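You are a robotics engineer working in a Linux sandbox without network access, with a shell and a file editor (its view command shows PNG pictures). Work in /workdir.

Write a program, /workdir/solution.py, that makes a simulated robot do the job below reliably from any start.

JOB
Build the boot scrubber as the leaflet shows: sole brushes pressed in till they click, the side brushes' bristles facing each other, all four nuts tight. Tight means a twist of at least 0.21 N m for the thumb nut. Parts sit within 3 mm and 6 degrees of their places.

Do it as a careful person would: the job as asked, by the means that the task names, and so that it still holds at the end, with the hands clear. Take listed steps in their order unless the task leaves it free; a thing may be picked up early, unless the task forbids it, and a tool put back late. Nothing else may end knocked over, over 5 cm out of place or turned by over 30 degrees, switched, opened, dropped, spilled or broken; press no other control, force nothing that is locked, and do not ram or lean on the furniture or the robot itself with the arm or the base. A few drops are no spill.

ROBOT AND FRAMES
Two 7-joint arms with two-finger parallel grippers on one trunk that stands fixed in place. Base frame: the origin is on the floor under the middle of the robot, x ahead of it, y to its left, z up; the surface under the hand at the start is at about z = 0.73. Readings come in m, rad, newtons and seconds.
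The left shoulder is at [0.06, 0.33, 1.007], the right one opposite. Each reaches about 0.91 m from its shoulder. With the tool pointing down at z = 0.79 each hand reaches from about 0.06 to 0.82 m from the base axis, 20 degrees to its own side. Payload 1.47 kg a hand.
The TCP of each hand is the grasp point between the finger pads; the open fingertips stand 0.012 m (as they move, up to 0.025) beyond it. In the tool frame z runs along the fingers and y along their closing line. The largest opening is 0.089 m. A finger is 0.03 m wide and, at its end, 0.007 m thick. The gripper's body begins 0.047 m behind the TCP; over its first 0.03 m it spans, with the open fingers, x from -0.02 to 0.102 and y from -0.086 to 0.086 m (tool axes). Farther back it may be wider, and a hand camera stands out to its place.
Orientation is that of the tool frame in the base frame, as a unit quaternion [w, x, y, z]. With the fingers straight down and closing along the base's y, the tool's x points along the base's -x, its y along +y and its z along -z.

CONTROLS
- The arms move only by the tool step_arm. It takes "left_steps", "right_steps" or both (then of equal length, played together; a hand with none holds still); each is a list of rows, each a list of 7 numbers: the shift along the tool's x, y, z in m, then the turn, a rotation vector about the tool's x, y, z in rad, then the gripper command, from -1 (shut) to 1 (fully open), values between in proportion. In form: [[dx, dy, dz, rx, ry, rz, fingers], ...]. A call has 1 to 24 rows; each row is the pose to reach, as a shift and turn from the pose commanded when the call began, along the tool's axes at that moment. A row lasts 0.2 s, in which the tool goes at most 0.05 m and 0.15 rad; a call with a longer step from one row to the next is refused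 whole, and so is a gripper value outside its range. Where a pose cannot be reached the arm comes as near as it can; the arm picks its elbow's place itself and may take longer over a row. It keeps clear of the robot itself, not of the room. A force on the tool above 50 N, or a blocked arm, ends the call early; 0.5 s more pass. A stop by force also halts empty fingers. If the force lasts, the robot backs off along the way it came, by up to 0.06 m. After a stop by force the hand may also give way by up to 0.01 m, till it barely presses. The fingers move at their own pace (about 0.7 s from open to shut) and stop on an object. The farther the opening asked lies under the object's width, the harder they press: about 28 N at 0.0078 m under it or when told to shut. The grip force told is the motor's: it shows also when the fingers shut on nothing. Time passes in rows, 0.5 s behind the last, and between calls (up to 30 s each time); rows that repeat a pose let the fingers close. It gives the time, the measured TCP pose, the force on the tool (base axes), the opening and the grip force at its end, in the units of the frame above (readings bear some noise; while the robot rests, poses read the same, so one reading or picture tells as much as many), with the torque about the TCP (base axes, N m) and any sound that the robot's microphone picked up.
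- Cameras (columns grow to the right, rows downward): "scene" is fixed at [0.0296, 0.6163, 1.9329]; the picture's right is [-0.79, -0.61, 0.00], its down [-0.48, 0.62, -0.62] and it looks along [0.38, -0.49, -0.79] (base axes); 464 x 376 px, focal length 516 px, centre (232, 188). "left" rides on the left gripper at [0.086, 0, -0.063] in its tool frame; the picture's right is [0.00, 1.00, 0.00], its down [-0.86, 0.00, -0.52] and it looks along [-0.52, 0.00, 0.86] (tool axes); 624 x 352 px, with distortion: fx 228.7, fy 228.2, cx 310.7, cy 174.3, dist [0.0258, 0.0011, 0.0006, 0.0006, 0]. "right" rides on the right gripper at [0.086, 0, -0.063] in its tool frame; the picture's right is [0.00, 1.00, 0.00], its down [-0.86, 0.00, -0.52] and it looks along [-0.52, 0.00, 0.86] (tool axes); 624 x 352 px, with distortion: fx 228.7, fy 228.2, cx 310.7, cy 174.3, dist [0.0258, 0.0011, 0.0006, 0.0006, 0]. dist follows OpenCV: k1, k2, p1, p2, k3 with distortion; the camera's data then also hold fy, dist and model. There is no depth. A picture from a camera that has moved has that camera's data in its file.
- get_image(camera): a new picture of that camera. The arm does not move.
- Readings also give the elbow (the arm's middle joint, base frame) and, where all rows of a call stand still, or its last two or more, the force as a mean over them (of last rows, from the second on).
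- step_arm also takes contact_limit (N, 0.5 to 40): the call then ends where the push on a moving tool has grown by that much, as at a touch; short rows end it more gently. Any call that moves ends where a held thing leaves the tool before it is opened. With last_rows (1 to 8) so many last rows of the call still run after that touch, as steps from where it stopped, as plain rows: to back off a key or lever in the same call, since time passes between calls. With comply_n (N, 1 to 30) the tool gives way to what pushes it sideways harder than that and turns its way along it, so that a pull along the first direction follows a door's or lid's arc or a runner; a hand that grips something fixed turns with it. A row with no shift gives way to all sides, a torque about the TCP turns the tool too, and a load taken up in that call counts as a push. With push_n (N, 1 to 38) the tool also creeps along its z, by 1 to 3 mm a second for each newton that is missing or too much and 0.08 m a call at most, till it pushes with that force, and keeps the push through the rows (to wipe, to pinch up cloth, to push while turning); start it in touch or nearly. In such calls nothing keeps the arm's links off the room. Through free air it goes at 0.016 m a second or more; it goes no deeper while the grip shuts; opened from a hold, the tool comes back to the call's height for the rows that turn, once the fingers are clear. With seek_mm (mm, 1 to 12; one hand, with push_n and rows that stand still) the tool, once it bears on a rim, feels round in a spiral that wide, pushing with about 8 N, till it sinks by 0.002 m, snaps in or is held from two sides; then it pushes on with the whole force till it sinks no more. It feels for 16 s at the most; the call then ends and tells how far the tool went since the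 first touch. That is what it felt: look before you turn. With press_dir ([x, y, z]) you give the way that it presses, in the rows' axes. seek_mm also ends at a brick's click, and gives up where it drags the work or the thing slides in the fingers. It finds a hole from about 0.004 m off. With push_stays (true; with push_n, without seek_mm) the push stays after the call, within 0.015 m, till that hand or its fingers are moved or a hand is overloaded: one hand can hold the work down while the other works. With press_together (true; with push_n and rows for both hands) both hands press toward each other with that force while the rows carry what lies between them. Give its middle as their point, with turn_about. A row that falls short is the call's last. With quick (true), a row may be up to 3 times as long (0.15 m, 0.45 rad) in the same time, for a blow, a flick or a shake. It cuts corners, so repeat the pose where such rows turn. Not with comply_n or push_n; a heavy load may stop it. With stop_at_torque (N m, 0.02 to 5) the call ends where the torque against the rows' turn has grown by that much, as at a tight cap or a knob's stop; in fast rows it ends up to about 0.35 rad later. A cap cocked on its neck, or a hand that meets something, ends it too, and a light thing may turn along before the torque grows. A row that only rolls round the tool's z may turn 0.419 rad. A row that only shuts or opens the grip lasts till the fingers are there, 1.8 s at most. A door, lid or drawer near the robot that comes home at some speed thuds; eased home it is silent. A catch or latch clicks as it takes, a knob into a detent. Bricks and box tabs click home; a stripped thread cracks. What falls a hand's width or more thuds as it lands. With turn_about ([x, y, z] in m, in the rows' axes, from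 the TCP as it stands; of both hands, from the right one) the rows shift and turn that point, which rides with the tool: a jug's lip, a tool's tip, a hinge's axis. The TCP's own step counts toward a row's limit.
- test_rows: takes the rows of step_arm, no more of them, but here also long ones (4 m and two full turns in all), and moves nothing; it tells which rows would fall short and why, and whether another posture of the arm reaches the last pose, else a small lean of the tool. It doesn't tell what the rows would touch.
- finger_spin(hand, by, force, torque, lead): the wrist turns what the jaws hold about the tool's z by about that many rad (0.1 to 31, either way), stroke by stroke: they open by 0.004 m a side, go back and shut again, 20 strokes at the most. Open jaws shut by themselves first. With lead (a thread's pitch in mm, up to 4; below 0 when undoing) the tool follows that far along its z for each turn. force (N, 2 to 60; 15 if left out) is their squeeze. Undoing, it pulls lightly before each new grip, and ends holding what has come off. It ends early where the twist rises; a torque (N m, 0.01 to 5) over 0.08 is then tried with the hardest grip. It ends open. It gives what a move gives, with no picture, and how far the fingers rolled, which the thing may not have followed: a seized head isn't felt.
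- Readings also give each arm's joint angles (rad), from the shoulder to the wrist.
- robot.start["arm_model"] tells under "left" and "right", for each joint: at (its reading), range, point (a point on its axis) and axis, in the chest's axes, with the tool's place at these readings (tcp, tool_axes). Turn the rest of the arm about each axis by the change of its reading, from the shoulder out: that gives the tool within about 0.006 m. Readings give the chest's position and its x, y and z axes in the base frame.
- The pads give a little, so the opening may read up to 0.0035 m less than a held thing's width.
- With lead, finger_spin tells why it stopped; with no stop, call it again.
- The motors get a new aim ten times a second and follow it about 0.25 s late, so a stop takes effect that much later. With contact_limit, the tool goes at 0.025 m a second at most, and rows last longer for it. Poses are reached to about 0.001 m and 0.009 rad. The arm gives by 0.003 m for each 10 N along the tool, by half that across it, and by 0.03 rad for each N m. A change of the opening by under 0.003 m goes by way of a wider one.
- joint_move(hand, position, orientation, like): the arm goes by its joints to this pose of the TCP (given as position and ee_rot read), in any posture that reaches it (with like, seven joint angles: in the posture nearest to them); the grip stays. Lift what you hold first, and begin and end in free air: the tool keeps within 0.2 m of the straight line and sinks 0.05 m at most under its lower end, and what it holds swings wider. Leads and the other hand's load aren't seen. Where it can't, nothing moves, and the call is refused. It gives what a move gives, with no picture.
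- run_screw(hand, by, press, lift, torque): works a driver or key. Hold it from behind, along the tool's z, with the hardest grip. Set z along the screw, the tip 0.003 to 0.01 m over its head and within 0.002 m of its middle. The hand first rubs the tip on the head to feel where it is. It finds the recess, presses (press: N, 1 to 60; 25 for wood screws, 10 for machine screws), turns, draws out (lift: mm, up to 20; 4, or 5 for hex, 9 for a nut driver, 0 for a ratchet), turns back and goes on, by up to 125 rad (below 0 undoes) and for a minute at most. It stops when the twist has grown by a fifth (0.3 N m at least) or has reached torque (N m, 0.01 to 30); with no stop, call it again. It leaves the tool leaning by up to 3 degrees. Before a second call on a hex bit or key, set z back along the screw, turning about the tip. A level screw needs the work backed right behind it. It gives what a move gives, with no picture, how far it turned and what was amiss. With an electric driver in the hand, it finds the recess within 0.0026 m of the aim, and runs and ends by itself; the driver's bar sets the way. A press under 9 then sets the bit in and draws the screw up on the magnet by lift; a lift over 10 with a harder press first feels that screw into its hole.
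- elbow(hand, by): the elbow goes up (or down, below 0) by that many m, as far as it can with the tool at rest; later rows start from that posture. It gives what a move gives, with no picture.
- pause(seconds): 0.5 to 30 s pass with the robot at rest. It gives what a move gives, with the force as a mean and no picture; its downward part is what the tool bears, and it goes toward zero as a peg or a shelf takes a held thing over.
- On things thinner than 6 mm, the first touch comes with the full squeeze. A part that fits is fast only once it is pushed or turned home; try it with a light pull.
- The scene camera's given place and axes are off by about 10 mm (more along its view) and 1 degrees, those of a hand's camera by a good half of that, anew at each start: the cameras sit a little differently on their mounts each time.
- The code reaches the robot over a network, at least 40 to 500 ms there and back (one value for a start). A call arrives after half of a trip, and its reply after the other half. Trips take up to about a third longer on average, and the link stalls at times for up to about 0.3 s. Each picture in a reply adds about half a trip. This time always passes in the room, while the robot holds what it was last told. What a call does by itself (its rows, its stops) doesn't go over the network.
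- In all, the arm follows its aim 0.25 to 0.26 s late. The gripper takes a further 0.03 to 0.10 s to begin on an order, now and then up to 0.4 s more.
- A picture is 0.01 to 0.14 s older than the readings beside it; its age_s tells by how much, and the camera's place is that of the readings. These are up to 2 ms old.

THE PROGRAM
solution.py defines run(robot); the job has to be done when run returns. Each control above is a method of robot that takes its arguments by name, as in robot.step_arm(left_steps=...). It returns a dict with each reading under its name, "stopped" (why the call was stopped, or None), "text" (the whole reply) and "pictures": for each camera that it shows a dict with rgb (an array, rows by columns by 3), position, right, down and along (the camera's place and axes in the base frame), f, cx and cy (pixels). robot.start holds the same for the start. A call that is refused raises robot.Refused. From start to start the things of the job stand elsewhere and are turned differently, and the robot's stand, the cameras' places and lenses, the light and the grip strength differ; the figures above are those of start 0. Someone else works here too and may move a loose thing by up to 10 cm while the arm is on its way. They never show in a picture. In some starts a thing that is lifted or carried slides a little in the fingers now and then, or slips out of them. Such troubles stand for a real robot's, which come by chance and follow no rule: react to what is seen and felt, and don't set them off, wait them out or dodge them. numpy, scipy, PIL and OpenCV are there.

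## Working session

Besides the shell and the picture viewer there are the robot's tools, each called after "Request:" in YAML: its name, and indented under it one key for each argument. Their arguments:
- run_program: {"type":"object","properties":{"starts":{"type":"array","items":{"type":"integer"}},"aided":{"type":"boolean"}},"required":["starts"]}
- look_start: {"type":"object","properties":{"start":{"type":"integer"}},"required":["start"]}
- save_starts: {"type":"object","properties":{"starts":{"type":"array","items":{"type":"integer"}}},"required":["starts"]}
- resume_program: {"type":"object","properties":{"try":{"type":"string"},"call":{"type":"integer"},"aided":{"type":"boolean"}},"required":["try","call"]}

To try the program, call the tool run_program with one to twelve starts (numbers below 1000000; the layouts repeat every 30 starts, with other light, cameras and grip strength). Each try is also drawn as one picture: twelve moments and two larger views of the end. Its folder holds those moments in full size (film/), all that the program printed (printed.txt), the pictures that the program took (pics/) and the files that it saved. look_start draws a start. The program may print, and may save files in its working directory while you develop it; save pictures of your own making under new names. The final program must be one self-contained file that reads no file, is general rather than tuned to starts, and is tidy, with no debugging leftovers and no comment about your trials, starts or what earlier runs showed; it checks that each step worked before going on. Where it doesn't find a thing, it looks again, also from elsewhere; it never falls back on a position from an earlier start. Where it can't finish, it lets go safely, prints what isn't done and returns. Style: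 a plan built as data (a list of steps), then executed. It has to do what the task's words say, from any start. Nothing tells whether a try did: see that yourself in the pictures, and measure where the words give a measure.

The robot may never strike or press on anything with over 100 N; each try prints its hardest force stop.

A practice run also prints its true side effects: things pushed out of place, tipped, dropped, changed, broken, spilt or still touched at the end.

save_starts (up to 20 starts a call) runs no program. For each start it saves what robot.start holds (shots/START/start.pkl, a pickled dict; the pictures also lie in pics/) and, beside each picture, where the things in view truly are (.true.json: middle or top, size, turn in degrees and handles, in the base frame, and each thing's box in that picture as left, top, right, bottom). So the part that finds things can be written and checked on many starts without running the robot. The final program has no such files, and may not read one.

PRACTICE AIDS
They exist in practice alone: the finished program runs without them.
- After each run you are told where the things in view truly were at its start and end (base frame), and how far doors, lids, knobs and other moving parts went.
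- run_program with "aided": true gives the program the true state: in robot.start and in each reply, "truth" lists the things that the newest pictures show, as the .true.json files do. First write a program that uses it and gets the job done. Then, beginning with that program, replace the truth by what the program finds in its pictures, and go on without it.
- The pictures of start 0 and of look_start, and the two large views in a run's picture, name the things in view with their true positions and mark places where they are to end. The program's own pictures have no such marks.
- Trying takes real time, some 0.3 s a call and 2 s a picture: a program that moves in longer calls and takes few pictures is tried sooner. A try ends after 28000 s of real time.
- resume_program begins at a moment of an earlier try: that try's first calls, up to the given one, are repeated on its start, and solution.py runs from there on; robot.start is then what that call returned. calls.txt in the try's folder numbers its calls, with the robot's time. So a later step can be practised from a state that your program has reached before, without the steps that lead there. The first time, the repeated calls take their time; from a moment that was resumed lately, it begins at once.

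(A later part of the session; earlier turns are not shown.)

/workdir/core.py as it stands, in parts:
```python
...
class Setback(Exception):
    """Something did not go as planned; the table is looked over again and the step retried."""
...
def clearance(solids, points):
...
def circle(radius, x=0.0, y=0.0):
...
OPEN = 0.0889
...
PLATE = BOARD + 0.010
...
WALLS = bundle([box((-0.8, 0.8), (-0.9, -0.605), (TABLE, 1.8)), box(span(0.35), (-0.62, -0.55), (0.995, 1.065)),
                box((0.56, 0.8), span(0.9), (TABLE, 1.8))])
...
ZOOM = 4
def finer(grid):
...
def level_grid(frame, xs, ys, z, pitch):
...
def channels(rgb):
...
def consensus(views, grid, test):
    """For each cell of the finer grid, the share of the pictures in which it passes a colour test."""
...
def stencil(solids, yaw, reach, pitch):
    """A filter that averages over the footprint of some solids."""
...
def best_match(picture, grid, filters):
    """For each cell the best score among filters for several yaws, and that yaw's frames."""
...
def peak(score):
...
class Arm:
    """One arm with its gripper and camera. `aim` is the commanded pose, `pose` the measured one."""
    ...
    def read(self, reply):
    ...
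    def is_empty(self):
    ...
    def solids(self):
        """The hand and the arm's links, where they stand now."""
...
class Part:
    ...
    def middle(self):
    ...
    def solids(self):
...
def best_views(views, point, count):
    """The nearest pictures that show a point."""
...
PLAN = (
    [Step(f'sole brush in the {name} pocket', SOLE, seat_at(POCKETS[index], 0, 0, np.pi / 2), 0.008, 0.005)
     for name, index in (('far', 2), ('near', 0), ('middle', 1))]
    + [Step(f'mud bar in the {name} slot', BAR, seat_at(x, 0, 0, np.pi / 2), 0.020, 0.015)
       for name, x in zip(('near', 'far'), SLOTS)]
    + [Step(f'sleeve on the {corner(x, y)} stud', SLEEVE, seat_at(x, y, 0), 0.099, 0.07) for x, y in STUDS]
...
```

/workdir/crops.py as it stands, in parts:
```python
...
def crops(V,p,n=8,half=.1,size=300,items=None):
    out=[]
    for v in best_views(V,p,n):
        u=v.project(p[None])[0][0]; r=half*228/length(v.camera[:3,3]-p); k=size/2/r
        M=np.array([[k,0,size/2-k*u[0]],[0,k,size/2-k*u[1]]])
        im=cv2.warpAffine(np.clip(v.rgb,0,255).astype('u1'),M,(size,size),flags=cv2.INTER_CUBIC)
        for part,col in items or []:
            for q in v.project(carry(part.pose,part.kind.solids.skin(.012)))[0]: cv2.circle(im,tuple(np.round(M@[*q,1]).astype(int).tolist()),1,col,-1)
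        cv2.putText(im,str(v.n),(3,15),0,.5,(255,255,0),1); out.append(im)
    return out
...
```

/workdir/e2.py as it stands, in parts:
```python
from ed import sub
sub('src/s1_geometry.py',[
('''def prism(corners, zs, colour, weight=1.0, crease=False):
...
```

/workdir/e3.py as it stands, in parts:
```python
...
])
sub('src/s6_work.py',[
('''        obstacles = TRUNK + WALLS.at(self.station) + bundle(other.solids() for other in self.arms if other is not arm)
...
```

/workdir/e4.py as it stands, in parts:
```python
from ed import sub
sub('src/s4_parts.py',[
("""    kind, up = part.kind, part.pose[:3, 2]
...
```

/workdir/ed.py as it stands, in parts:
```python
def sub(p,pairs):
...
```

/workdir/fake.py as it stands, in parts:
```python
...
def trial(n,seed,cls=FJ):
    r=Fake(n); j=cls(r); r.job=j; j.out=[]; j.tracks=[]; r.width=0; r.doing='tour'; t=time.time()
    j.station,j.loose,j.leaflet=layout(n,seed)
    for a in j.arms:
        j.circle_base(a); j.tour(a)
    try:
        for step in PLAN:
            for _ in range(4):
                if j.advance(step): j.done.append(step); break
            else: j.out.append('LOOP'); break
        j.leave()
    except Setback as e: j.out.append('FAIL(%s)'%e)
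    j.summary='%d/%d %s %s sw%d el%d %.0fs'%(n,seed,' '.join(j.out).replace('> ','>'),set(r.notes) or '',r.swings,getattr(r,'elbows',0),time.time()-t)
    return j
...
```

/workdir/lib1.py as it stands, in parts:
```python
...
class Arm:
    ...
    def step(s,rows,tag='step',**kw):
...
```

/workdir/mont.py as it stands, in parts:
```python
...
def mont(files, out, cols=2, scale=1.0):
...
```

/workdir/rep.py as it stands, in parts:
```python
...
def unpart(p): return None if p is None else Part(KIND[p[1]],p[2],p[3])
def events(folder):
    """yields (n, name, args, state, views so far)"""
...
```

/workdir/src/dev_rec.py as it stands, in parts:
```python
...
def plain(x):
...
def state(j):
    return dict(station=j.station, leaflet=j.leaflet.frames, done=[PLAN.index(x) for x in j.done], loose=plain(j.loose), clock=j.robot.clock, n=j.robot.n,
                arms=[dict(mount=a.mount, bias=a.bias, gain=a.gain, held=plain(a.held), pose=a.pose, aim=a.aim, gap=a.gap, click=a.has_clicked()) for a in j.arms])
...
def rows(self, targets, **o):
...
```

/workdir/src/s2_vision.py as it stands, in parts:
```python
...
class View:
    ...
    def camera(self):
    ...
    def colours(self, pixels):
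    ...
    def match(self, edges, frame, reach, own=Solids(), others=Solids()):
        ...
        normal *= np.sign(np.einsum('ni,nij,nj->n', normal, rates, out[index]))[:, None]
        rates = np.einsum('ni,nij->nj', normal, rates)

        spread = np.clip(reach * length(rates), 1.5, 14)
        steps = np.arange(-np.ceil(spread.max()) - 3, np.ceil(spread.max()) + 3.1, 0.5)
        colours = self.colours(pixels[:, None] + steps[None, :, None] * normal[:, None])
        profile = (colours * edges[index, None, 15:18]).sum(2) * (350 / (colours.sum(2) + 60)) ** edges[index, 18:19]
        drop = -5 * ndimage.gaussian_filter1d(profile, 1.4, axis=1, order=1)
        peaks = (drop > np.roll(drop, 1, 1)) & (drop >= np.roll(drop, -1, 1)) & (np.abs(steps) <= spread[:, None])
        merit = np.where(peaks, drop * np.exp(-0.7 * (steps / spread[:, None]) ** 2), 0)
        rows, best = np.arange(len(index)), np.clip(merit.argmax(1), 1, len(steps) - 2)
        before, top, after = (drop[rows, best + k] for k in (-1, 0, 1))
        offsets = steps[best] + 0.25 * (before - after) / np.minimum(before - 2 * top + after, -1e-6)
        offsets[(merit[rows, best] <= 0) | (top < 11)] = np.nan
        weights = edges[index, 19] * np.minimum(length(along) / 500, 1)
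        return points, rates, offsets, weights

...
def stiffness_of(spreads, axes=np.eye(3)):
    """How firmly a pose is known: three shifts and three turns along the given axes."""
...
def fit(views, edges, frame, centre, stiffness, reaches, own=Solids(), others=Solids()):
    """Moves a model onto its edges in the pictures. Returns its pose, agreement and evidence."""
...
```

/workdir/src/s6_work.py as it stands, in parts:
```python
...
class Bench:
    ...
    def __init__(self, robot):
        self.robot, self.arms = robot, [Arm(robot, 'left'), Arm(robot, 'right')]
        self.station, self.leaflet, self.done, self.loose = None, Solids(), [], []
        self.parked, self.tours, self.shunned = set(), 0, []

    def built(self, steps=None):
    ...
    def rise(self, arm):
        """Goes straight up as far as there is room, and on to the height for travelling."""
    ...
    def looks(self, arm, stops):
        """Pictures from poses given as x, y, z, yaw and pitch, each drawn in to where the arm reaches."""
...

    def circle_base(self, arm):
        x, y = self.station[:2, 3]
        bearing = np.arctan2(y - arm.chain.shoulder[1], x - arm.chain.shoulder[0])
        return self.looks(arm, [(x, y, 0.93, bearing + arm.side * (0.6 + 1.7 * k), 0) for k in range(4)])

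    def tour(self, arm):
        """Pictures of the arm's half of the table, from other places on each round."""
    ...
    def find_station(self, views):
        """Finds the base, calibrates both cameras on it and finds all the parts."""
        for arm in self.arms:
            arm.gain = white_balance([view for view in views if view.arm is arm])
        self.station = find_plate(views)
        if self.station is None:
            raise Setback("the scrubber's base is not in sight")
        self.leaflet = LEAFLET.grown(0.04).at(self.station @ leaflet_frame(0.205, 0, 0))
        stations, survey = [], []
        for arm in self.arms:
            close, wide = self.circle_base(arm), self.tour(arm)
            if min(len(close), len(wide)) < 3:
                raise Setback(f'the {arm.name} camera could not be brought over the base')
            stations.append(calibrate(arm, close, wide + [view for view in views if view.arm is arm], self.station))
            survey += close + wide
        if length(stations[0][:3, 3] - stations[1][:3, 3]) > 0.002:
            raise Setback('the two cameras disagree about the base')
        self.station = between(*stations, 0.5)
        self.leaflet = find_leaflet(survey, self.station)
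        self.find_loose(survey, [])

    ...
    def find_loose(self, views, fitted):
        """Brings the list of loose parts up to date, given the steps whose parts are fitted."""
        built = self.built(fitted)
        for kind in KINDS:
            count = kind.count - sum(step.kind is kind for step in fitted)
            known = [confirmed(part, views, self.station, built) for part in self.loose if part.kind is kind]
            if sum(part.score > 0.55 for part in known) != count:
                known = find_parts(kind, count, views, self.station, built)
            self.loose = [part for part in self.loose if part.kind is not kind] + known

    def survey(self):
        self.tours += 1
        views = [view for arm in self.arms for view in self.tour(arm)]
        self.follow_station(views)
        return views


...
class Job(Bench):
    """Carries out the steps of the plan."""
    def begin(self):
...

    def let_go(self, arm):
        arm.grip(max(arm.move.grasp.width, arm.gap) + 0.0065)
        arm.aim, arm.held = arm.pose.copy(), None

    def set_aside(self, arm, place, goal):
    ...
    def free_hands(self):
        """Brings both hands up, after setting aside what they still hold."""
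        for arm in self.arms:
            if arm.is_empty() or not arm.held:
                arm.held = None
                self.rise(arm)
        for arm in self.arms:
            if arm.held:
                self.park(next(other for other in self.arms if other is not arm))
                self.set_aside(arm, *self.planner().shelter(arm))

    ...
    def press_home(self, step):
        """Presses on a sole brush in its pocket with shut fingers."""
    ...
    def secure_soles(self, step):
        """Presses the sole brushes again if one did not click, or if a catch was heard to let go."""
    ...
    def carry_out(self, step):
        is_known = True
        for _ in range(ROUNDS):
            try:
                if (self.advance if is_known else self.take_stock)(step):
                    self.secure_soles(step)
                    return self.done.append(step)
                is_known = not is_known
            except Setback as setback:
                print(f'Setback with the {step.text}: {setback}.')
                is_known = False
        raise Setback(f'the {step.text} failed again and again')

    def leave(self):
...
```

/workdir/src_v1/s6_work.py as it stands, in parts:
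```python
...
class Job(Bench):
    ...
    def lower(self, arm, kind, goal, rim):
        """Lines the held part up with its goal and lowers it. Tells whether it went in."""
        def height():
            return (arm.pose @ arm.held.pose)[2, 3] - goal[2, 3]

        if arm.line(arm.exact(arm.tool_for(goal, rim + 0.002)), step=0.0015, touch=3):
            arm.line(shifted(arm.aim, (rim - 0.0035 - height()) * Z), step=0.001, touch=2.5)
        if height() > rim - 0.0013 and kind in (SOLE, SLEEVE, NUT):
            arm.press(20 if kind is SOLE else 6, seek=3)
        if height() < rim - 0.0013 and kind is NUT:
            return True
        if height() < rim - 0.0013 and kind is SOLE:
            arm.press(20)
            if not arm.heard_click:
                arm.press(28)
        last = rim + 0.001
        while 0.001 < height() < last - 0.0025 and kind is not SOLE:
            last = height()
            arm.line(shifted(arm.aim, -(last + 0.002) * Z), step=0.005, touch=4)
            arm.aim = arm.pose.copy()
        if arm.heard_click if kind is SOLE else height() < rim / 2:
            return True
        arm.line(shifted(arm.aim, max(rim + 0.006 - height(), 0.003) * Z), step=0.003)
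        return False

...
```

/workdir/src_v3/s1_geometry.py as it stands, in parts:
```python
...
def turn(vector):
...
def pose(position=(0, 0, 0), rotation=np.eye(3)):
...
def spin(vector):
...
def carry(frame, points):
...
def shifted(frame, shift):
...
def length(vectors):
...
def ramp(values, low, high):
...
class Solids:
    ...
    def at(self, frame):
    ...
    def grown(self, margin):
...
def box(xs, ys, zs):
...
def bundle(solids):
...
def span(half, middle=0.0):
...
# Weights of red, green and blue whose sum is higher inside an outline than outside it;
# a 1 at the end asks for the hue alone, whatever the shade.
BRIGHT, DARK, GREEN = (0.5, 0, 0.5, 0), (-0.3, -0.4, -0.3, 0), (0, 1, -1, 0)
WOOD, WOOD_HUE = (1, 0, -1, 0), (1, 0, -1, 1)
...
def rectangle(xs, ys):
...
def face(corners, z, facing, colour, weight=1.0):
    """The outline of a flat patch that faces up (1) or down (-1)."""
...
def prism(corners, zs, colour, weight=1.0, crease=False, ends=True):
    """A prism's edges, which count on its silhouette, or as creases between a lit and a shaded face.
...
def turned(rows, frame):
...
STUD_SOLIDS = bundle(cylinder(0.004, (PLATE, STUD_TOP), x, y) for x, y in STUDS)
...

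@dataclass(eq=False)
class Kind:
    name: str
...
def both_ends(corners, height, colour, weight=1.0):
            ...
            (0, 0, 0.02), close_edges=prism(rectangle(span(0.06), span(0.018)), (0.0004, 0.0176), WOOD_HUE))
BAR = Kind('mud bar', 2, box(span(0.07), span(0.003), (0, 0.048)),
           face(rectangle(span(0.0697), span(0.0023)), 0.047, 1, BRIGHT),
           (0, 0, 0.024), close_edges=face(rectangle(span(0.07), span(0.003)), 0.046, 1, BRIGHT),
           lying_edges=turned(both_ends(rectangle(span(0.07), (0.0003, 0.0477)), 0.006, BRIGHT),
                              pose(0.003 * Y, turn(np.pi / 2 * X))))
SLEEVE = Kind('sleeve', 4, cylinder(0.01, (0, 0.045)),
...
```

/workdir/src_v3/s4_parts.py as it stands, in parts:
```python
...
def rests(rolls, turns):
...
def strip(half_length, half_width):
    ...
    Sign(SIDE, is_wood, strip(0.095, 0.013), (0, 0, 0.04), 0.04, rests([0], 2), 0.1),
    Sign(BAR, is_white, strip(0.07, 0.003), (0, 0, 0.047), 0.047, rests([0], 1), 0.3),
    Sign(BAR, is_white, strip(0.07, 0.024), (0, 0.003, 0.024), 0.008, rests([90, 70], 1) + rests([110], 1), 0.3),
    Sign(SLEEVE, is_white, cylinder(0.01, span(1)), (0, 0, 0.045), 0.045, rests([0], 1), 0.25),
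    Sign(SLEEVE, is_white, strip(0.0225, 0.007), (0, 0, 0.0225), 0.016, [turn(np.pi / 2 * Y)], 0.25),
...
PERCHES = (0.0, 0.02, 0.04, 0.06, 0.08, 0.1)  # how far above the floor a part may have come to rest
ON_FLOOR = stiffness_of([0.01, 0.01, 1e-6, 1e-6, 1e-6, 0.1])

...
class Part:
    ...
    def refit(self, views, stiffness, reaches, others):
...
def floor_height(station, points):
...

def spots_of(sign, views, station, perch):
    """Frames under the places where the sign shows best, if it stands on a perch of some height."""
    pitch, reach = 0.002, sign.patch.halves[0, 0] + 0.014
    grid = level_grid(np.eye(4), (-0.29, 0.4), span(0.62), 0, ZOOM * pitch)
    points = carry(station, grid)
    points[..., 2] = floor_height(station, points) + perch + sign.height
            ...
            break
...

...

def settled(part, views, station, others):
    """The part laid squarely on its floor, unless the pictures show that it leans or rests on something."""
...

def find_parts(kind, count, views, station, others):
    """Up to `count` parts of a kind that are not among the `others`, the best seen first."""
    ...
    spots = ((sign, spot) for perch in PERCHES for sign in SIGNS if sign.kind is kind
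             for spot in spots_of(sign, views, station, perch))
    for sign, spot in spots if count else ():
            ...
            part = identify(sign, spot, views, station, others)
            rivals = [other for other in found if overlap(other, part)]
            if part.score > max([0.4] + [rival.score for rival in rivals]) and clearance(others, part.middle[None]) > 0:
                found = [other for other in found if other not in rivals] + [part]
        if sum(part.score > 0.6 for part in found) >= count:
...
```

View /workdir/v/a.png

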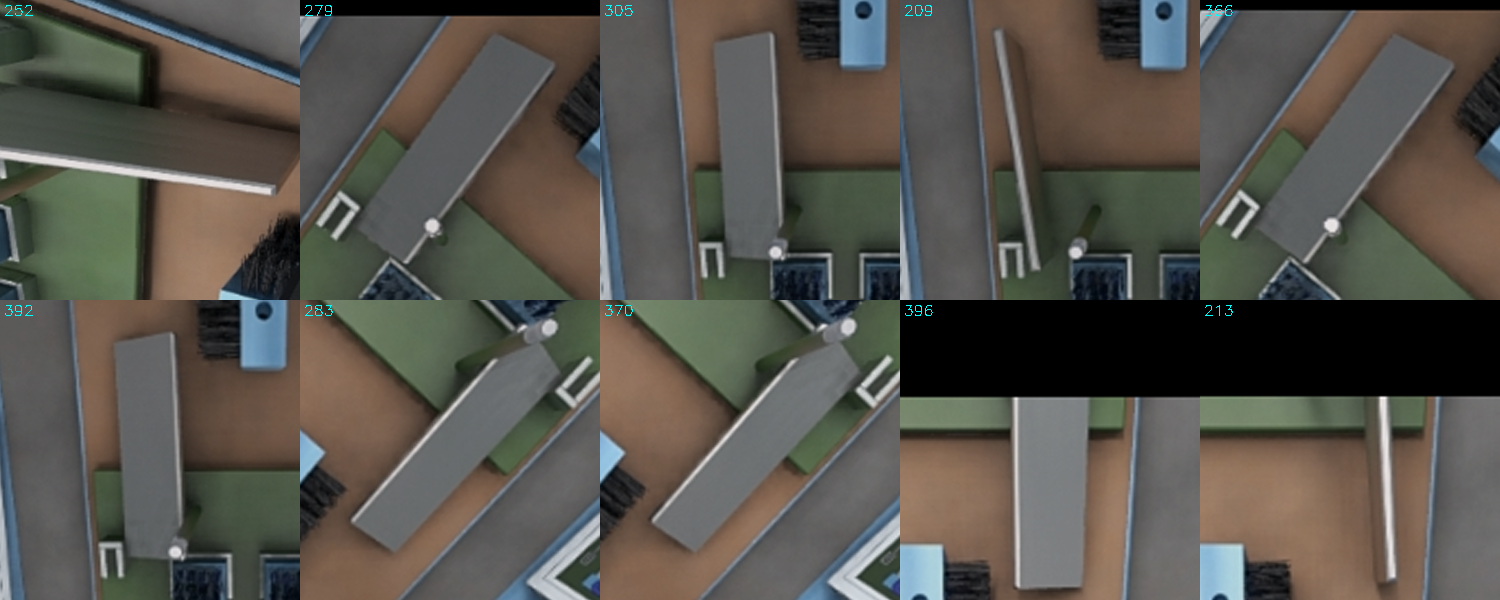

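```bash
cd /workdir; export OMP_NUM_THREADS=1 OPENBLAS_NUM_THREADS=1; sed -i 's/cv2.putText(im,str(v.n),(3,15),0,.5,(255,255,0),1); out.append(im)/cv2.putText(im,str(v.n),(3,15),0,.5,(255,255,0),1); out.append(im[...,::-1].copy())/' crops.py; python dump.py 013_start55 249 264 | cut -c1-200; python - <<'E'
from rep import *
ev,views,arms=events('runs/013_start55')
for n,name,args,st,k in ev:
    if name=='<find_loose' and n>190: print(n,[(unpart(p).middle.round(3),round(np.degrees(unpart(p).tilt)),round(p[3],2)) for p in st['loose'] if p[1]=='mud bar'])
    if name=='>take' and n>190: m=args[1] if args[0] in('left','right') else args[0]; print('   take',n,m[1],'final' if m[7] else 'aside',round(m[8],1),(m[3]@m[4])[:3,2])
E
```

```text
249 pic right
    <tour  
    <survey  
    >on_seat  
    <on_seat None 
    >find_loose  
    <find_loose  
    <take_stock  
    >take  
250 joint r 634.9 [ 781.6 -292.5  894.3] F [-0.3  0.1 -0.3] g88.9  
251 step_ r 636.5 [ 779.9 -294.1  849.7] F [-0.5 -0.1 -0.7] g74.9  
252 pic right
253 step_ r 638.7 [ 783.8 -289.8  813.9] F [ 0.6 -1.1  0. ] g74.9 {'contact_limit': 6} 
254 step_ r 641.1 [ 788.1 -289.2  779.1] F [ 0.   0.  -0.1] g74.9 {'contact_limit': 6} 
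255 step_ r 642.9 [ 788.2 -288.9  779.4] F [1.2 0.5 0.4] g51.3  
    <take  
    >set_aside  
    >bring  
256 step_ r 655.1 [ 619.9 -248.9  838.2] F [ 0.   0.3 -2. ] g51.3 {'contact_limit': 8} 
257 step_ r 663.8 [ 439.4 -207.6  808.1] F [ 0.1 -0.3 -2.2] g51.3 {'contact_limit': 8} 
258 step_ r 671.6 [438.5 -36.2 795.7] F [-0.2  0.9 -2.1] g51.3 {'contact_limit': 8} 
259 elbow r 672.5 [438.3 -36.3 795.6] F [ 0.7  0.1 -1.4] g51.3 {'by': 0.2} right hand out of reach, approached as far as the arm can: row 1
260 step_ r 673.5 [438.3 -36.3 795.6] F [ 0.4  0.2 -2.2] g51.3 {'contact_limit': 3} 
    <bring  
261 step_ r 676.8 [437.7 -37.  783.1] F [0.5 0.9 0.1] g51.3 {'contact_limit': 3} stopped in row 13 (right hand): TOUCH
262 step_ r 677.8 [437.7 -37.  783.1] F [-0.1  0.4  0.1] g57.5  
263 step_ r 680.9 [440.9 -35.7 903.8] F [-0.3  0.3 -0.6] g57.5  
    <set_aside  
    >take_stock  
    >survey  
    >tour  
264 elbow r 681.8 [440.9 -35.7 903.9] F [-0.9 -0.8 -0.2] g57.5 {'by': 0.2} right hand out of reach, approached as far as the arm can: row 1
217 [(array([ 0.489, -0.008,  0.795]), 1, 0.74)]
   take 217 left aside 1.4 [-0.0091 -0.0004 -1.    ]
249 [(array([ 0.798, -0.101,  0.754]), 0, 0.79)]
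   take 249 right aside 1.1 [ 0.0829  0.0657 -0.9944]
287 [(array([ 0.475, -0.007,  0.814]), 1, 0.66)]
   take 287 right final 2.1 [-0.0018  0.3724 -0.9281]
313 [(array([ 0.489, -0.008,  0.795]), 1, 0.75)]
   take 313 left aside 1.3 [-0.0096 -0.0012 -1.    ]
340 [(array([0.852, 0.188, 0.733]), 90, 0.62)]
   take 340 left aside 0.0 [-0. -0. -1.]
374 [(array([ 0.467, -0.013,  0.827]), 1, 0.61)]
   take 374 right final 2.2 [-0.018  -0.4015 -0.9157]
400 [(array([0.848, 0.075, 0.742]), 70, 0.61)]
```

```bash
cd /workdir; export OMP_NUM_THREADS=1 OPENBLAS_NUM_THREADS=1; python - <<'E'
from ed import sub
sub('src/s1_geometry.py',[
('''# a 1 at the end asks for the hue alone, whatever the shade.
''','''# a 1 at the end asks for the hue alone, whatever the shade. ANY takes every change of colour.
ANY = (0, 0, 0, 0)
'''),
('''           lying_edges=turned(both_ends(rectangle(span(0.07), (0.0003, 0.0477)), 0.006, BRIGHT),
                              pose(0.003 * Y, turn(np.pi / 2 * X))))''',
'''           lying_edges=prism(rectangle(span(0.07), span(0.0027)), (0.0003, 0.0477), ANY))'''),
])
sub('src/s2_vision.py',[
('''        peaks = (drop > np.roll''','''        is_any = ~edges[index, 15:18].any(1)
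        drop[is_any] = 4 * length(ndimage.gaussian_filter1d(colours[is_any], 1.4, axis=1, order=1))
        peaks = (drop > np.roll'''),
])
E
python build.py; cat > t_bar.py <<'E'
from rep import *
from crops import crops
ev,views,arms=events('runs/013_start55')
cuts=[(e[0],e[4],e[3]) for e in ev if e[1]=='<survey']
ims=[]
for n,k,st in cuts[1:]:
    V=views[k-10:k]; S=st['station']; built=(STUD_SOLIDS+bundle(PLAN[i].kind.solids.at(PLAN[i].seat) for i in st['done'])).at(S)
    c=np.array([.589,-.303,.773] if n<190 else [.72,-.138,.775] if n<256 else [.707,-.139,.764]); W=best_views(V,c,6)
    print(n,len(W),[round(length(v.camera[:3,3]-c),2) for v in W])
    loose=stiffness_of([.002,.002,.001]+[.03]*3)
    res=[]
    for roll in (0,30,-30,60,-60):
      for pitch in (0,.12,-.12):
        for yaw in (-83 if n<256 else -88,):
            p=Part(BAR,pose(c,turn(np.radians(yaw)*Z)@turn(pitch*Y)@turn(np.radians(roll)*X))@pose(-BAR.middle))
            for nm,E in (('top',BAR.edges),('any',BAR.lying_edges),('both',np.r_[BAR.edges,BAR.lying_edges])):
                f,s,e=fit(W,E,p.pose,BAR.middle,loose,(.008,.005,.003,.003,.002,.0015),BAR.solids,built); res.append((nm,s,Part(BAR,f)))
    for nm in ('top','any','both'):
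        r=sorted([x for x in res if x[0]==nm],key=lambda x:-x[1])[:4]
        print('   ',nm,['%.2f e%.0f t%.0f'%(s,length(p.middle-c)*1e3,np.degrees(p.tilt)) for _,s,p in r])
    if n>300: break
E
python t_bar.py
```

```text
185 5 [np.float64(0.32), np.float64(0.33), np.float64(0.38), np.float64(0.41), np.float64(0.47)]
    top ['0.90 e1 t7', '0.90 e1 t6', '0.88 e1 t6', '0.27 e6 t30']
    any ['0.74 e1 t7', '0.64 e4 t4', '0.61 e4 t5', '0.49 e2 t23']
    both ['0.80 e1 t7', '0.80 e1 t7', '0.80 e1 t7', '0.33 e2 t22']
217 4 [np.float64(0.32), np.float64(0.34), np.float64(0.44), np.float64(0.45)]
    top ['0.91 e2 t7', '0.90 e2 t7', '0.87 e2 t6', '0.71 e9 t27']
    any ['0.79 e3 t6', '0.76 e3 t5', '0.69 e1 t2', '0.46 e1 t19']
    both ['0.80 e2 t7', '0.80 e2 t6', '0.80 e2 t7', '0.41 e7 t30']
249 4 [np.float64(0.35), np.float64(0.37), np.float64(0.49), np.float64(0.5)]
    top ['0.87 e1 t7', '0.87 e10 t27', '0.83 e1 t4', '0.71 e2 t1']
    any ['0.67 e4 t11', '0.64 e4 t7', '0.64 e4 t7', '0.39 e3 t26']
    both ['0.80 e1 t8', '0.79 e1 t7', '0.76 e2 t5', '0.36 e4 t22']
287 6 [np.float64(0.33), np.float64(0.34), np.float64(0.4), np.float64(0.43), np.float64(0.49), np.float64(0.5)]
    top ['0.81 e2 t61', '0.80 e2 t61', '0.79 e2 t61', '0.38 e9 t32']
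    any ['0.72 e1 t61', '0.72 e1 t61', '0.58 e2 t57', '0.45 e6 t37']
    both ['0.75 e2 t61', '0.74 e2 t61', '0.74 e2 t61', '0.36 e8 t38']
313 4 [np.float64(0.33), np.float64(0.34), np.float64(0.45), np.float64(0.45)]
    top ['0.79 e2 t61', '0.77 e2 t61', '0.70 e2 t61', '0.51 e7 t35']
    any ['0.78 e1 t61', '0.78 e1 t61', '0.75 e2 t58', '0.55 e4 t34']
    both ['0.78 e2 t61', '0.78 e2 t61', '0.77 e2 t60', '0.44 e5 t35']
```

```bash
cd /workdir; export OMP_NUM_THREADS=1 OPENBLAS_NUM_THREADS=1; python - <<'E'
from ed import sub
sub('src/s1_geometry.py',[
('''BAR = Kind('mud bar', 2, box(span(0.07), span(0.003), (0, 0.048)),
           face(rectangle(span(0.0697), span(0.0023)), 0.047, 1, BRIGHT),
           (0, 0, 0.024), close_edges=face(rectangle(span(0.07), span(0.003)), 0.046, 1, BRIGHT),
           lying_edges=prism(rectangle(span(0.07), span(0.0027)), (0.0003, 0.0477), ANY))''',
'''BAR_OUTLINE = prism(rectangle(span(0.07), span(0.0027)), (0.0003, 0.0472), ANY)
BAR = Kind('mud bar', 2, box(span(0.07), span(0.003), (0, 0.048)),
           face(rectangle(span(0.0697), span(0.0023)), 0.047, 1, BRIGHT) + BAR_OUTLINE,
           (0, 0, 0.024), close_edges=face(rectangle(span(0.07), span(0.003)), 0.046, 1, BRIGHT),
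           lying_edges=BAR_OUTLINE)'''),
])
s=open('src/s4_parts.py').read()
a=s.index('def spots_of('); b=s.index('def settled(')
s=s[:a]+'''def likelihood(points, clues):
    """How likely a part is at some points, given the places where those of its kind were last."""
    distance = np.min([length((points - clue)[..., :2]) for clue in clues], 0) if clues else 0
    return 1 - 0.3 * ramp(distance, 0.12, 0.2)


def spots_of(sign, views, station, perch, clues):
    """Frames under the places where the sign shows best, if it stands on a perch of some height."""
    pitch, reach = 0.002, sign.patch.halves[0, 0] + 0.014
    grid = level_grid(np.eye(4), (-0.29, 0.4), span(0.62), 0, ZOOM * pitch)
    points = carry(station, grid)
    points[..., 2] = floor_height(station, points) + perch + sign.height
    yaws = [0.0] if sign.patch.rounds[0] else np.arange(36) * np.pi / 36
    inner, outer = sign.patch, sign.patch.grown(0.008)
    share = np.prod(inner.halves[0, :2]) / np.prod(outer.halves[0, :2])
    score, frame = best_match(consensus(views, points, sign.test), grid, {
        yaw: (stencil(inner, yaw, reach, pitch) - stencil(outer, yaw, reach, pitch)) / (1 - share) for yaw in yaws})
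    cells = finer(grid)
    score *= likelihood(carry(station, cells), clues) ** 2
    for _ in range(sign.kind.count + 6):
        if score.max() < sign.least:
            break
        found = frame(peak(score))
        yield shifted(station @ found, (floor_height(np.eye(4), found[:3, 3]) + perch) * Z)
        score[outer.at(found).grown(0.004).distance(cells.reshape(-1, 3)).reshape(score.shape) < 0] = 0


def identify(sign, spot, views, station, others):
    """The part in that pose which explains the pictures of a spot best."""
    kind, views = sign.kind, best_views(views, carry(spot, sign.height * Z), 6)
    if not views:
        return Part(kind, spot)
    loose = stiffness_of([0.002, 0.002, 0.001] + [0.1 if kind.is_round else 0.02] * 3)

    def tried(rest, change=np.eye(4)):
        frame = spot @ change @ pose(rotation=rest) @ pose(-np.array(sign.spot))
        guess = Part(kind, shifted(frame, (spot[2, 3] - carry(frame, kind.skin)[:, 2].min()) * Z))
        return guess.refit(views, loose, (0.008, 0.005, 0.003), others), rest

    guesses = []
    for rest in sign.rests:
        guesses.append(tried(rest))
        if kind.is_round and guesses[-1][0].score > 0.75:
            break
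    guesses.sort(key=lambda guess: -guess[0].score)
    if guesses[0][0].score < 0.15:
        return guesses[0][0]
    if not kind.is_round and guesses[0][0].score < 0.7:
        guesses += [tried(rest, change) for _, rest in guesses[:2] for change in MISHAPS]
        guesses.sort(key=lambda guess: -guess[0].score)
    best = max((guess.refit(views, loose, (0.005, 0.003, 0.003, 0.002, 0.0015), others) for guess, _ in guesses[:3]),
               key=lambda guess: guess.score)
    return settled(best, views, station, others)


'''+s[b:]
open('src/s4_parts.py','w').write(s)
sub('src/s4_parts.py',[
('''def find_parts(kind, count, views, station, others):''','''def find_parts(kind, count, views, station, others, clues=()):'''),
('spots_of(sign, views, station, perch))','spots_of(sign, views, station, perch, clues))'),
('''            rivals = [other''','''            part.score *= likelihood(part.middle, clues)
            rivals = [other'''),
('''ON_FLOOR = stiffness_of''','''# How else a long part may lie: off the middle of its sign, with one end up, or leaning to one side.
MISHAPS = ([pose(shift * X) for shift in span(0.018)] + [spin(pitch * Y) for pitch in span(0.12) + span(0.3)]
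           + [spin(roll * X) for roll in span(0.4)])
ON_FLOOR = stiffness_of'''),
('''    Sign(BAR, is_white, strip(0.07, 0.003), (0, 0, 0.047), 0.047, rests([0], 1), 0.3),
    Sign(BAR, is_white, strip(0.07, 0.024), (0, 0.003, 0.024), 0.008, rests([90, 70], 1) + rests([110], 1), 0.3),
''','''    Sign(BAR, is_white, strip(0.07, 0.003), (0, 0, 0.047), 0.047, rests([0], 1), 0.2),
    Sign(BAR, is_white, strip(0.07, 0.003), (0, 0, 0.047), 0.034, rests([35, 58], 2), 0.2),
    Sign(BAR, is_steel, strip(0.07, 0.024), (0, 0, 0.024), 0.008, rests([90], 1) + rests([68], 2), 0.3),
'''),
('''@dataclass(eq=False)
class Sign:''','''def is_steel(rgb):
    total = channels(rgb)[3]
    return ramp(total, 240, 300) * ramp(np.ptp(rgb, axis=-1) / total, 0.07, 0.04)


@dataclass(eq=False)
class Sign:'''),
])
E
python build.py; cat > t_bar.py <<'E'
from rep import *
from crops import crops
ev,views,arms=events('runs/013_start55')
cuts=[(e[0],e[4],e[3]) for e in ev if e[1]=='<survey']
for n,k,st in cuts[1:]:
    V=views[k-10:k]; S=st['station']; built=(STUD_SOLIDS+bundle(PLAN[i].kind.solids.at(PLAN[i].seat) for i in st['done'])).at(S)
    c=np.array([.589,-.303,.773] if n<190 else [.72,-.138,.775] if n<256 else [.707,-.139,.764])
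    for clues in ([c+[.01,.02,0]],()):
        t=time.time(); P=find_parts(BAR,1,V,S,built,clues)
        print(n,['%.2f e%.0f t%.0f'%(p.score,length(p.middle-c)*1e3,np.degrees(p.tilt)) for p in P],'%.0fs'%(time.time()-t),end=' ')
    print(flush=True)
E
python t_bar.py
```

```text
185 ['0.81 e2 t6'] 3s 185 ['0.62 e399 t18'] 4s 
217 ['0.81 e2 t7'] 3s 217 ['0.84 e268 t19'] 6s 
249 ['0.71 e9 t0'] 3s 249 ['0.71 e9 t0'] 4s 
287 ['0.74 e1 t61'] 18s 287 ['0.60 e218 t0'] 4s 
313 ['0.60 e185 t33'] 13s 313 ['0.84 e256 t15'] 7s 
340 ['0.69 e112 t17'] 8s 340 ['0.69 e112 t17'] 7s 
374 ['0.85 e2 t58'] 13s 374 ['0.60 e216 t0'] 4s 
400 ['0.65 e86 t86'] 8s 400 ['0.83 e256 t14'] 8s 
```

```bash
cd /workdir; export OMP_NUM_THREADS=1 OPENBLAS_NUM_THREADS=1; cat > t_bar2.py <<'E'
from rep import *
from crops import crops
ev,views,arms=events('runs/013_start55')
cuts={e[0]:(e[4],e[3]) for e in ev if e[1]=='<survey'}; ims=[]
for n,cl in ((217,0),(313,0),(340,1),(400,1),(287,0)):
    k,st=cuts[n]
    V=views[k-10:k]; S=st['station']; built=(STUD_SOLIDS+bundle(PLAN[i].kind.solids.at(PLAN[i].seat) for i in st['done'])).at(S)
    c=np.array([.707,-.139,.764]); p=find_parts(BAR,1,V,S,built,[c] if cl else ())[0]; W=best_views(V,p.middle,6)
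    print(n,p.middle,p.score,len(W),[round(fit([v],BAR.edges,p.pose,BAR.middle,None,(),BAR.solids,built)[2]) for v in W],clearance(built,carry(p.pose,BAR.skin)))
    im=crops(W,p.middle,4,items=[(p,(255,0,0))],size=240); ims+=im+[im[0]*0]*(4-len(im))
mont(ims,'v/a.png',4,1)
E
python t_bar2.py
```

```text
217 [ 0.488  -0.0034  0.7747] 0.8396806716034182 3 [129, 130, 40] -0.002984865727886723
313 [ 0.4895 -0.004   0.7746] 0.8393439619239814 3 [129, 129, 34] -0.0029695780107376825
340 [ 0.8105 -0.0971  0.7538] 0.6876448316417326 2 [157, 96] 0.10492888277339009
400 [ 0.7847 -0.1094  0.7412] 0.6503827202782292 5 [95, 48, 69, 40, 94] 0.06602929332987657
287 [ 0.9242 -0.1489  0.754 ] 0.6045921388616535 3 [167, 119, 71] 0.1796397305950583
```

View /workdir/v/a.png

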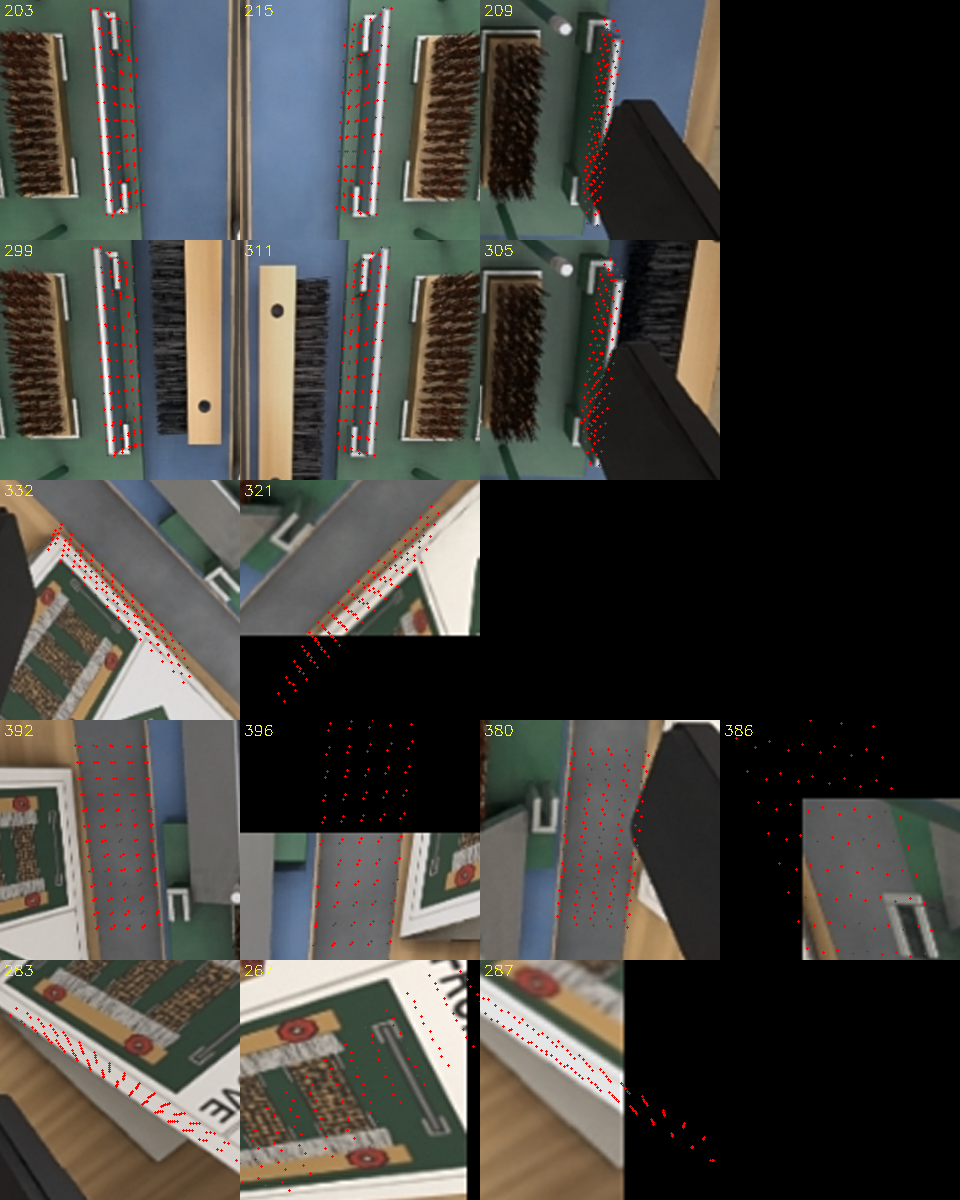

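```bash
cd /workdir; export OMP_NUM_THREADS=1 OPENBLAS_NUM_THREADS=1; python - <<'E'
from ed import sub
sub('src/s1_geometry.py',[
('''BAR_OUTLINE = prism(rectangle(span(0.07), span(0.0027)), (0.0003, 0.0472), ANY)
''','''# A bar's ends count three times, since they tell it from other bright lines and grey strips.
BAR_OUTLINE = [row for row in prism(rectangle(span(0.07), span(0.0027)), (0.0003, 0.0472), ANY)
               for _ in range(1 if row[3] else 3)]
'''),
])
sub('src/s4_parts.py',[
('''            if part.score > max([0.4] + [rival.score for rival in rivals]) and clearance(others, part.middle[None]) > 0:
''','''            is_clear = np.mean(others.distance(carry(part.pose, kind.skin)) < -0.001) < 0.04
            if is_clear and part.score > max([0.4] + [rival.score for rival in rivals]):
'''),
])
sub('src/s6_work.py',[
('''        built = self.built(fitted)
''','''        built = self.built(fitted) + self.leaflet
'''),
('''                known = find_parts(kind, count, views, self.station, built)
            self.loose = [part for part in self.loose if part.kind is not kind] + known
''','''                clues = [part.middle for part in self.loose + self.astray if part.kind is kind]
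                known = find_parts(kind, count, views, self.station, built, clues)
            self.loose = [part for part in self.loose if part.kind is not kind] + known
'''),
])
E
sed -i "s/built=(STUD_SOLIDS+bundle(PLAN\[i\].kind.solids.at(PLAN\[i\].seat) for i in st\['done'\])).at(S)/&+Solids(st['leaflet'],LEAFLET.halves,[False])/" t_bar.py; python build.py; python t_bar.py; cat t_parts.py
```

```text
185 ['0.80 e2 t6'] 3s 185 ['0.80 e2 t6'] 4s 
217 ['0.82 e2 t7'] 3s 217 ['0.61 e574 t47'] 6s 
249 ['0.79 e2 t6'] 3s 249 ['0.79 e2 t6'] 4s 
287 ['0.75 e1 t61'] 16s 287 ['0.75 e1 t61'] 20s 
313 ['0.85 e1 t61'] 15s 313 ['0.81 e506 t50'] 10s 
340 ['0.83 e2 t58'] 9s 340 ['0.83 e1 t58'] 17s 
374 ['0.80 e2 t58'] 15s 374 ['0.74 e1 t61'] 23s 
400 ['0.83 e1 t61'] 16s 400 ['0.68 e521 t48'] 8s 
from off import *
from truth import truth,base
import sys
for s in map(int,sys.argv[1:]):
    S,arms,vs,log=calibrated(f'runs/008_start{s}'); T=truth(s)
    sv=[v for v in vs if v.tag in('survey','cal')]; t=time.time(); print('== start',s); ims=[]
    for k in KINDS:
        out=[]
        for p in find_parts(k,k.count,sv,S,STUD_SOLIDS.at(S)):
            tt=min((x for x in T if x['name']==NAME[k.name]),key=lambda x:length(p.middle-x['centre'])); e=(p.middle-tt['centre']-S[:3,3]+base(s))*1e3
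            out.append('[%.2f '%(p.score)+('e%.1f,%.1f,%.1f T%.0f/%.0f]'%(*e,np.degrees(p.tilt),tt['tilt']) if length(e)<30 else 'FALSE]'))
        print('  ',k.name[:6],' '.join(out),'%.0fs'%(time.time()-t),'MISSING' if len(out)<k.count else '')
```

```bash
cd /workdir; export OMP_NUM_THREADS=1 OPENBLAS_NUM_THREADS=1; sed -i "s/built=(STUD_SOLIDS+bundle(PLAN\[i\].kind.solids.at(PLAN\[i\].seat) for i in st\['done'\])).at(S)/&+Solids(st['leaflet'],LEAFLET.halves,[False])/; s/for n,cl in .*/for n,cl in ((217,0),(313,0),(400,0)):/" t_bar2.py; python t_bar2.py
```

```text
217 [ 0.4527 -0.6445  0.7441] 0.6114946890790183 1 [148] 0.5248368486271351
313 [ 0.6664 -0.6425  0.7433] 0.8139980994179271 1 [159] 0.4600550965207747
400 [ 0.5815 -0.6438  0.7437] 0.6820573631904923 2 [152, 113] 0.48299805923914296
```

View /workdir/v/a.png

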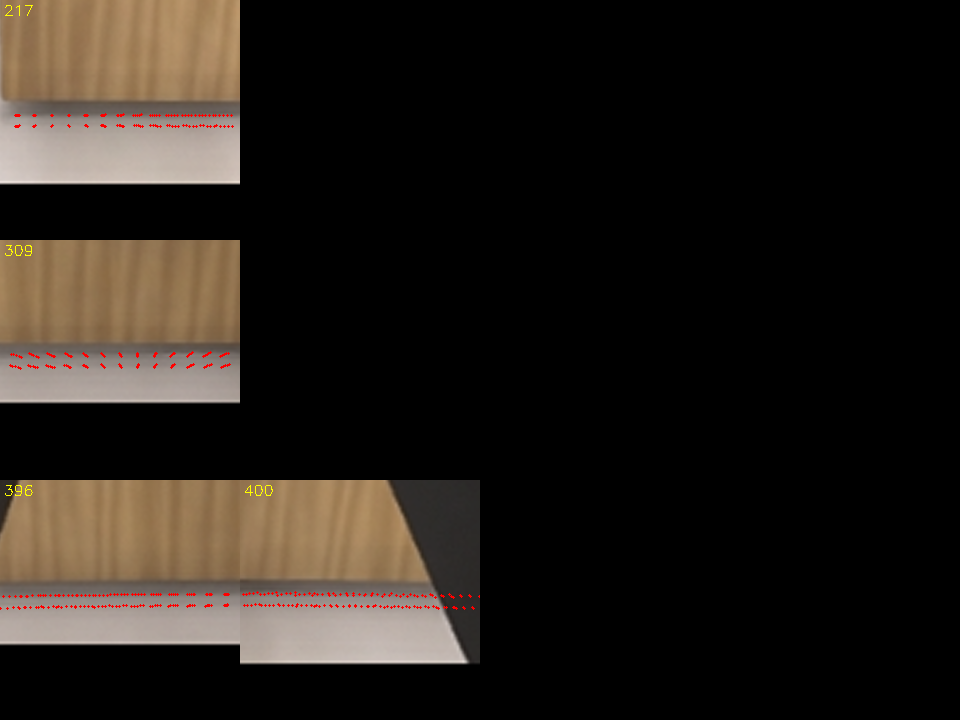

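```bash
cd /workdir; export OMP_NUM_THREADS=1 OPENBLAS_NUM_THREADS=1; python - <<'E'
from ed import sub
sub('src/s6_work.py',[
('''        built = self.built(fitted) + self.leaflet
''','''        built = self.built(fitted) + self.leaflet + WALLS.at(self.station)
'''),
('''        self.parked, self.tours, self.shunned = set(), 0, []
''','''        self.astray = []  # parts that have left the fingers, where they did so, till they are seen again
        self.parked, self.tours, self.shunned = set(), 0, []
'''),
('''    def circle_base(self, arm):
        x, y = self.station[:2, 3]
        bearing = np.arctan2(y - arm.chain.shoulder[1], x - arm.chain.shoulder[0])
        return self.looks(arm, [(x, y, 0.93, bearing + arm.side * (0.6 + 1.7 * k), 0) for k in range(4)])
''','''    def circle(self, arm, point):
        """Close pictures of a point from all round."""
        x, y, _ = point
        bearing = np.arctan2(y - arm.chain.shoulder[1], x - arm.chain.shoulder[0])
        return self.looks(arm, [(x, y, 0.93, bearing + arm.side * (0.6 + 1.7 * k), 0) for k in range(4)])
'''),
('self.circle_base(arm), self.tour(arm)','self.circle(arm, self.station[:3, 3]), self.tour(arm)'),
('''            self.loose = [part for part in self.loose if part.kind is not kind] + known
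''','''            self.loose = [part for part in self.loose if part.kind is not kind] + known
            if sum(part.score > 0.55 for part in known) == count:
                self.astray = [part for part in self.astray if part.kind is not kind]
'''),
('''        self.tours += 1
        views = [view for arm in self.arms for view in self.tour(arm)]
''','''        """Pictures of the whole table, and close ones of the place where a part was last let go."""
        self.tours += 1
        views = []
        for arm in self.arms:
            views += self.tour(arm)
            for part in self.astray[-1:]:
                if (part.middle[1] > 0) == (arm.side > 0):
                    views += self.circle(arm, part.middle)
'''),
('''        arm.aim, arm.held = arm.pose.copy(), None
''','''        arm.aim = arm.pose.copy()
        self.part_with(arm)
'''),
('''    def let_go(self, arm):''','''    def part_with(self, arm):
        self.astray.append(Part(arm.held.kind, arm.pose @ arm.held.pose))
        arm.held = None

    def let_go(self, arm):'''),
('''            if arm.is_empty() or not arm.held:
                arm.held = None
                self.rise(arm)
''','''            if arm.held and arm.is_empty():
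                self.part_with(arm)
            if not arm.held:
                self.rise(arm)
'''),
('''                    self.secure_soles(step)
''','''                    self.secure_soles(step)
                    self.astray = [part for part in self.astray if part.kind is not step.kind]
'''),
])
sub('src/dev_rec.py',[('circle_base','circle'),("loose=plain(j.loose),","loose=plain(j.loose), astray=plain(j.astray),")])
sub('fake.py',[('j.circle_base(a)','j.circle(a,j.station[:3,3])')])
E
cat > src/dev_drill.py <<'E'


# ---- development only: lets parts fall on the way, to practise picking them up again
CAP = 1750
ROUNDS = 9
_follow, _carry_out = Arm.follow, Job.carry_out
drill = dict(left=0, rng=None)
def follow(self, targets, touch):
    if drill['left'] > 0 and len(targets) > 12:
        drill['left'] -= 1
        k = int(drill['rng'].integers(3, len(targets)))
        if not _follow(self, targets[:k], touch): return False
        self.opening = min(OPEN, self.gap + 0.02); self.rows(targets[k:k + 4]); self.aim = self.pose.copy()
        self.gap = 0.0
        print('drop', self.held.kind.name, 'call', self.robot.n)
        raise Setback('dropped')
    return _follow(self, targets, touch)
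Arm.follow = follow
def _run(robot):
    job = Job(robot); job.begin(); rng = drill['rng'] = np.random.default_rng(int(job.station[0, 3] * 1e6))
    PLAN[9].seat[2, 3] = PLAN[10].seat[2, 3] = PLATE
    for i in (9, 10): PLAN[i].rise += 0.045
    for i in [(0, 3, 9, 1, 4, 10, 2), (3, 9, 0, 4, 10, 1, 2), (9, 0, 3, 10, 4, 1, 2)][int(rng.integers(3))]:
        drill['left'] = 2 if i in (3, 4, 9) else 1
        try:
            job.carry_out(PLAN[i]); print('DONE', i, 'call', robot.n)
            if i == 0: job.press_home(PLAN[0])
        except Setback as e:
            print('FAILED', i, 'call', robot.n); drill['left'] = 0
            with contextlib.suppress(Setback): job.free_hands()
    job.leave()
E
python build.py; grep -n "circle_base" *.py src/*.py | grep -v "^core\|^solution\|src_v"; (python fake.py 0 6 > /tmp/a.txt & python fake.py 11 24 > /tmp/b.txt; wait); cat /tmp/a.txt /tmp/b.txt
```

```text
t12.py:6:    if e[1][1:] in('find_station','circle_base','tour'): print(e[0],e[1],e[4],None if e[3]['station'] is None else (e[3]['station'][:3,3]*1e3).round(1),[ (a['mount'][:3,3]*1e3).round(1) for a in e[3]['arms']] if 'station' in e[1] else '')
t_cal2.py:8:    c=[e[4] for e in ev if e[1] in('<circle_base',)][:2]; t=[e[4] for e in ev if e[1]=='<tour'][:2]
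t_cal2.py:9:    S0=[e for e in ev if e[1]=='>circle_base'][0][3]['station']; out=[]
0/0 soL0.6 soL0.6 soL0.1 muR0.2 muR0.6 slL0.5 slL0.5 slL1.2 slL0.5 siR0.2 siR0.5 thL0.0 thR0.1 thR0.0 thR0.0  sw42 el14 37s
6/0 soL0.6 soL0.6 soL0.2 muR0.2 muR2.3 slR0.5 slL0.5 slR0.5 slL0.5 siR0.2 siR0.2 thR0.0 thR0.0 thL0.9>thR0.0 thR1.0>thL0.0  sw47 el14 64s
11/0 soL0.6 soL0.6 soL0.1 muR0.2 muR0.2 slL0.5 slL0.5 slR0.5 slL0.5 siR0.3 siL0.3 thR0.0 thR0.0 thR0.2 thR0.6  sw44 el10 33s
24/0 soL0.6 soL0.6 soL0.1 muR0.2 muR0.2 slL0.5 slL0.5 slR0.5 slL0.5 siR0.2 siR0.2 thL0.0 thL0.1 thR0.0 thR0.0  sw44 el11 37s
```

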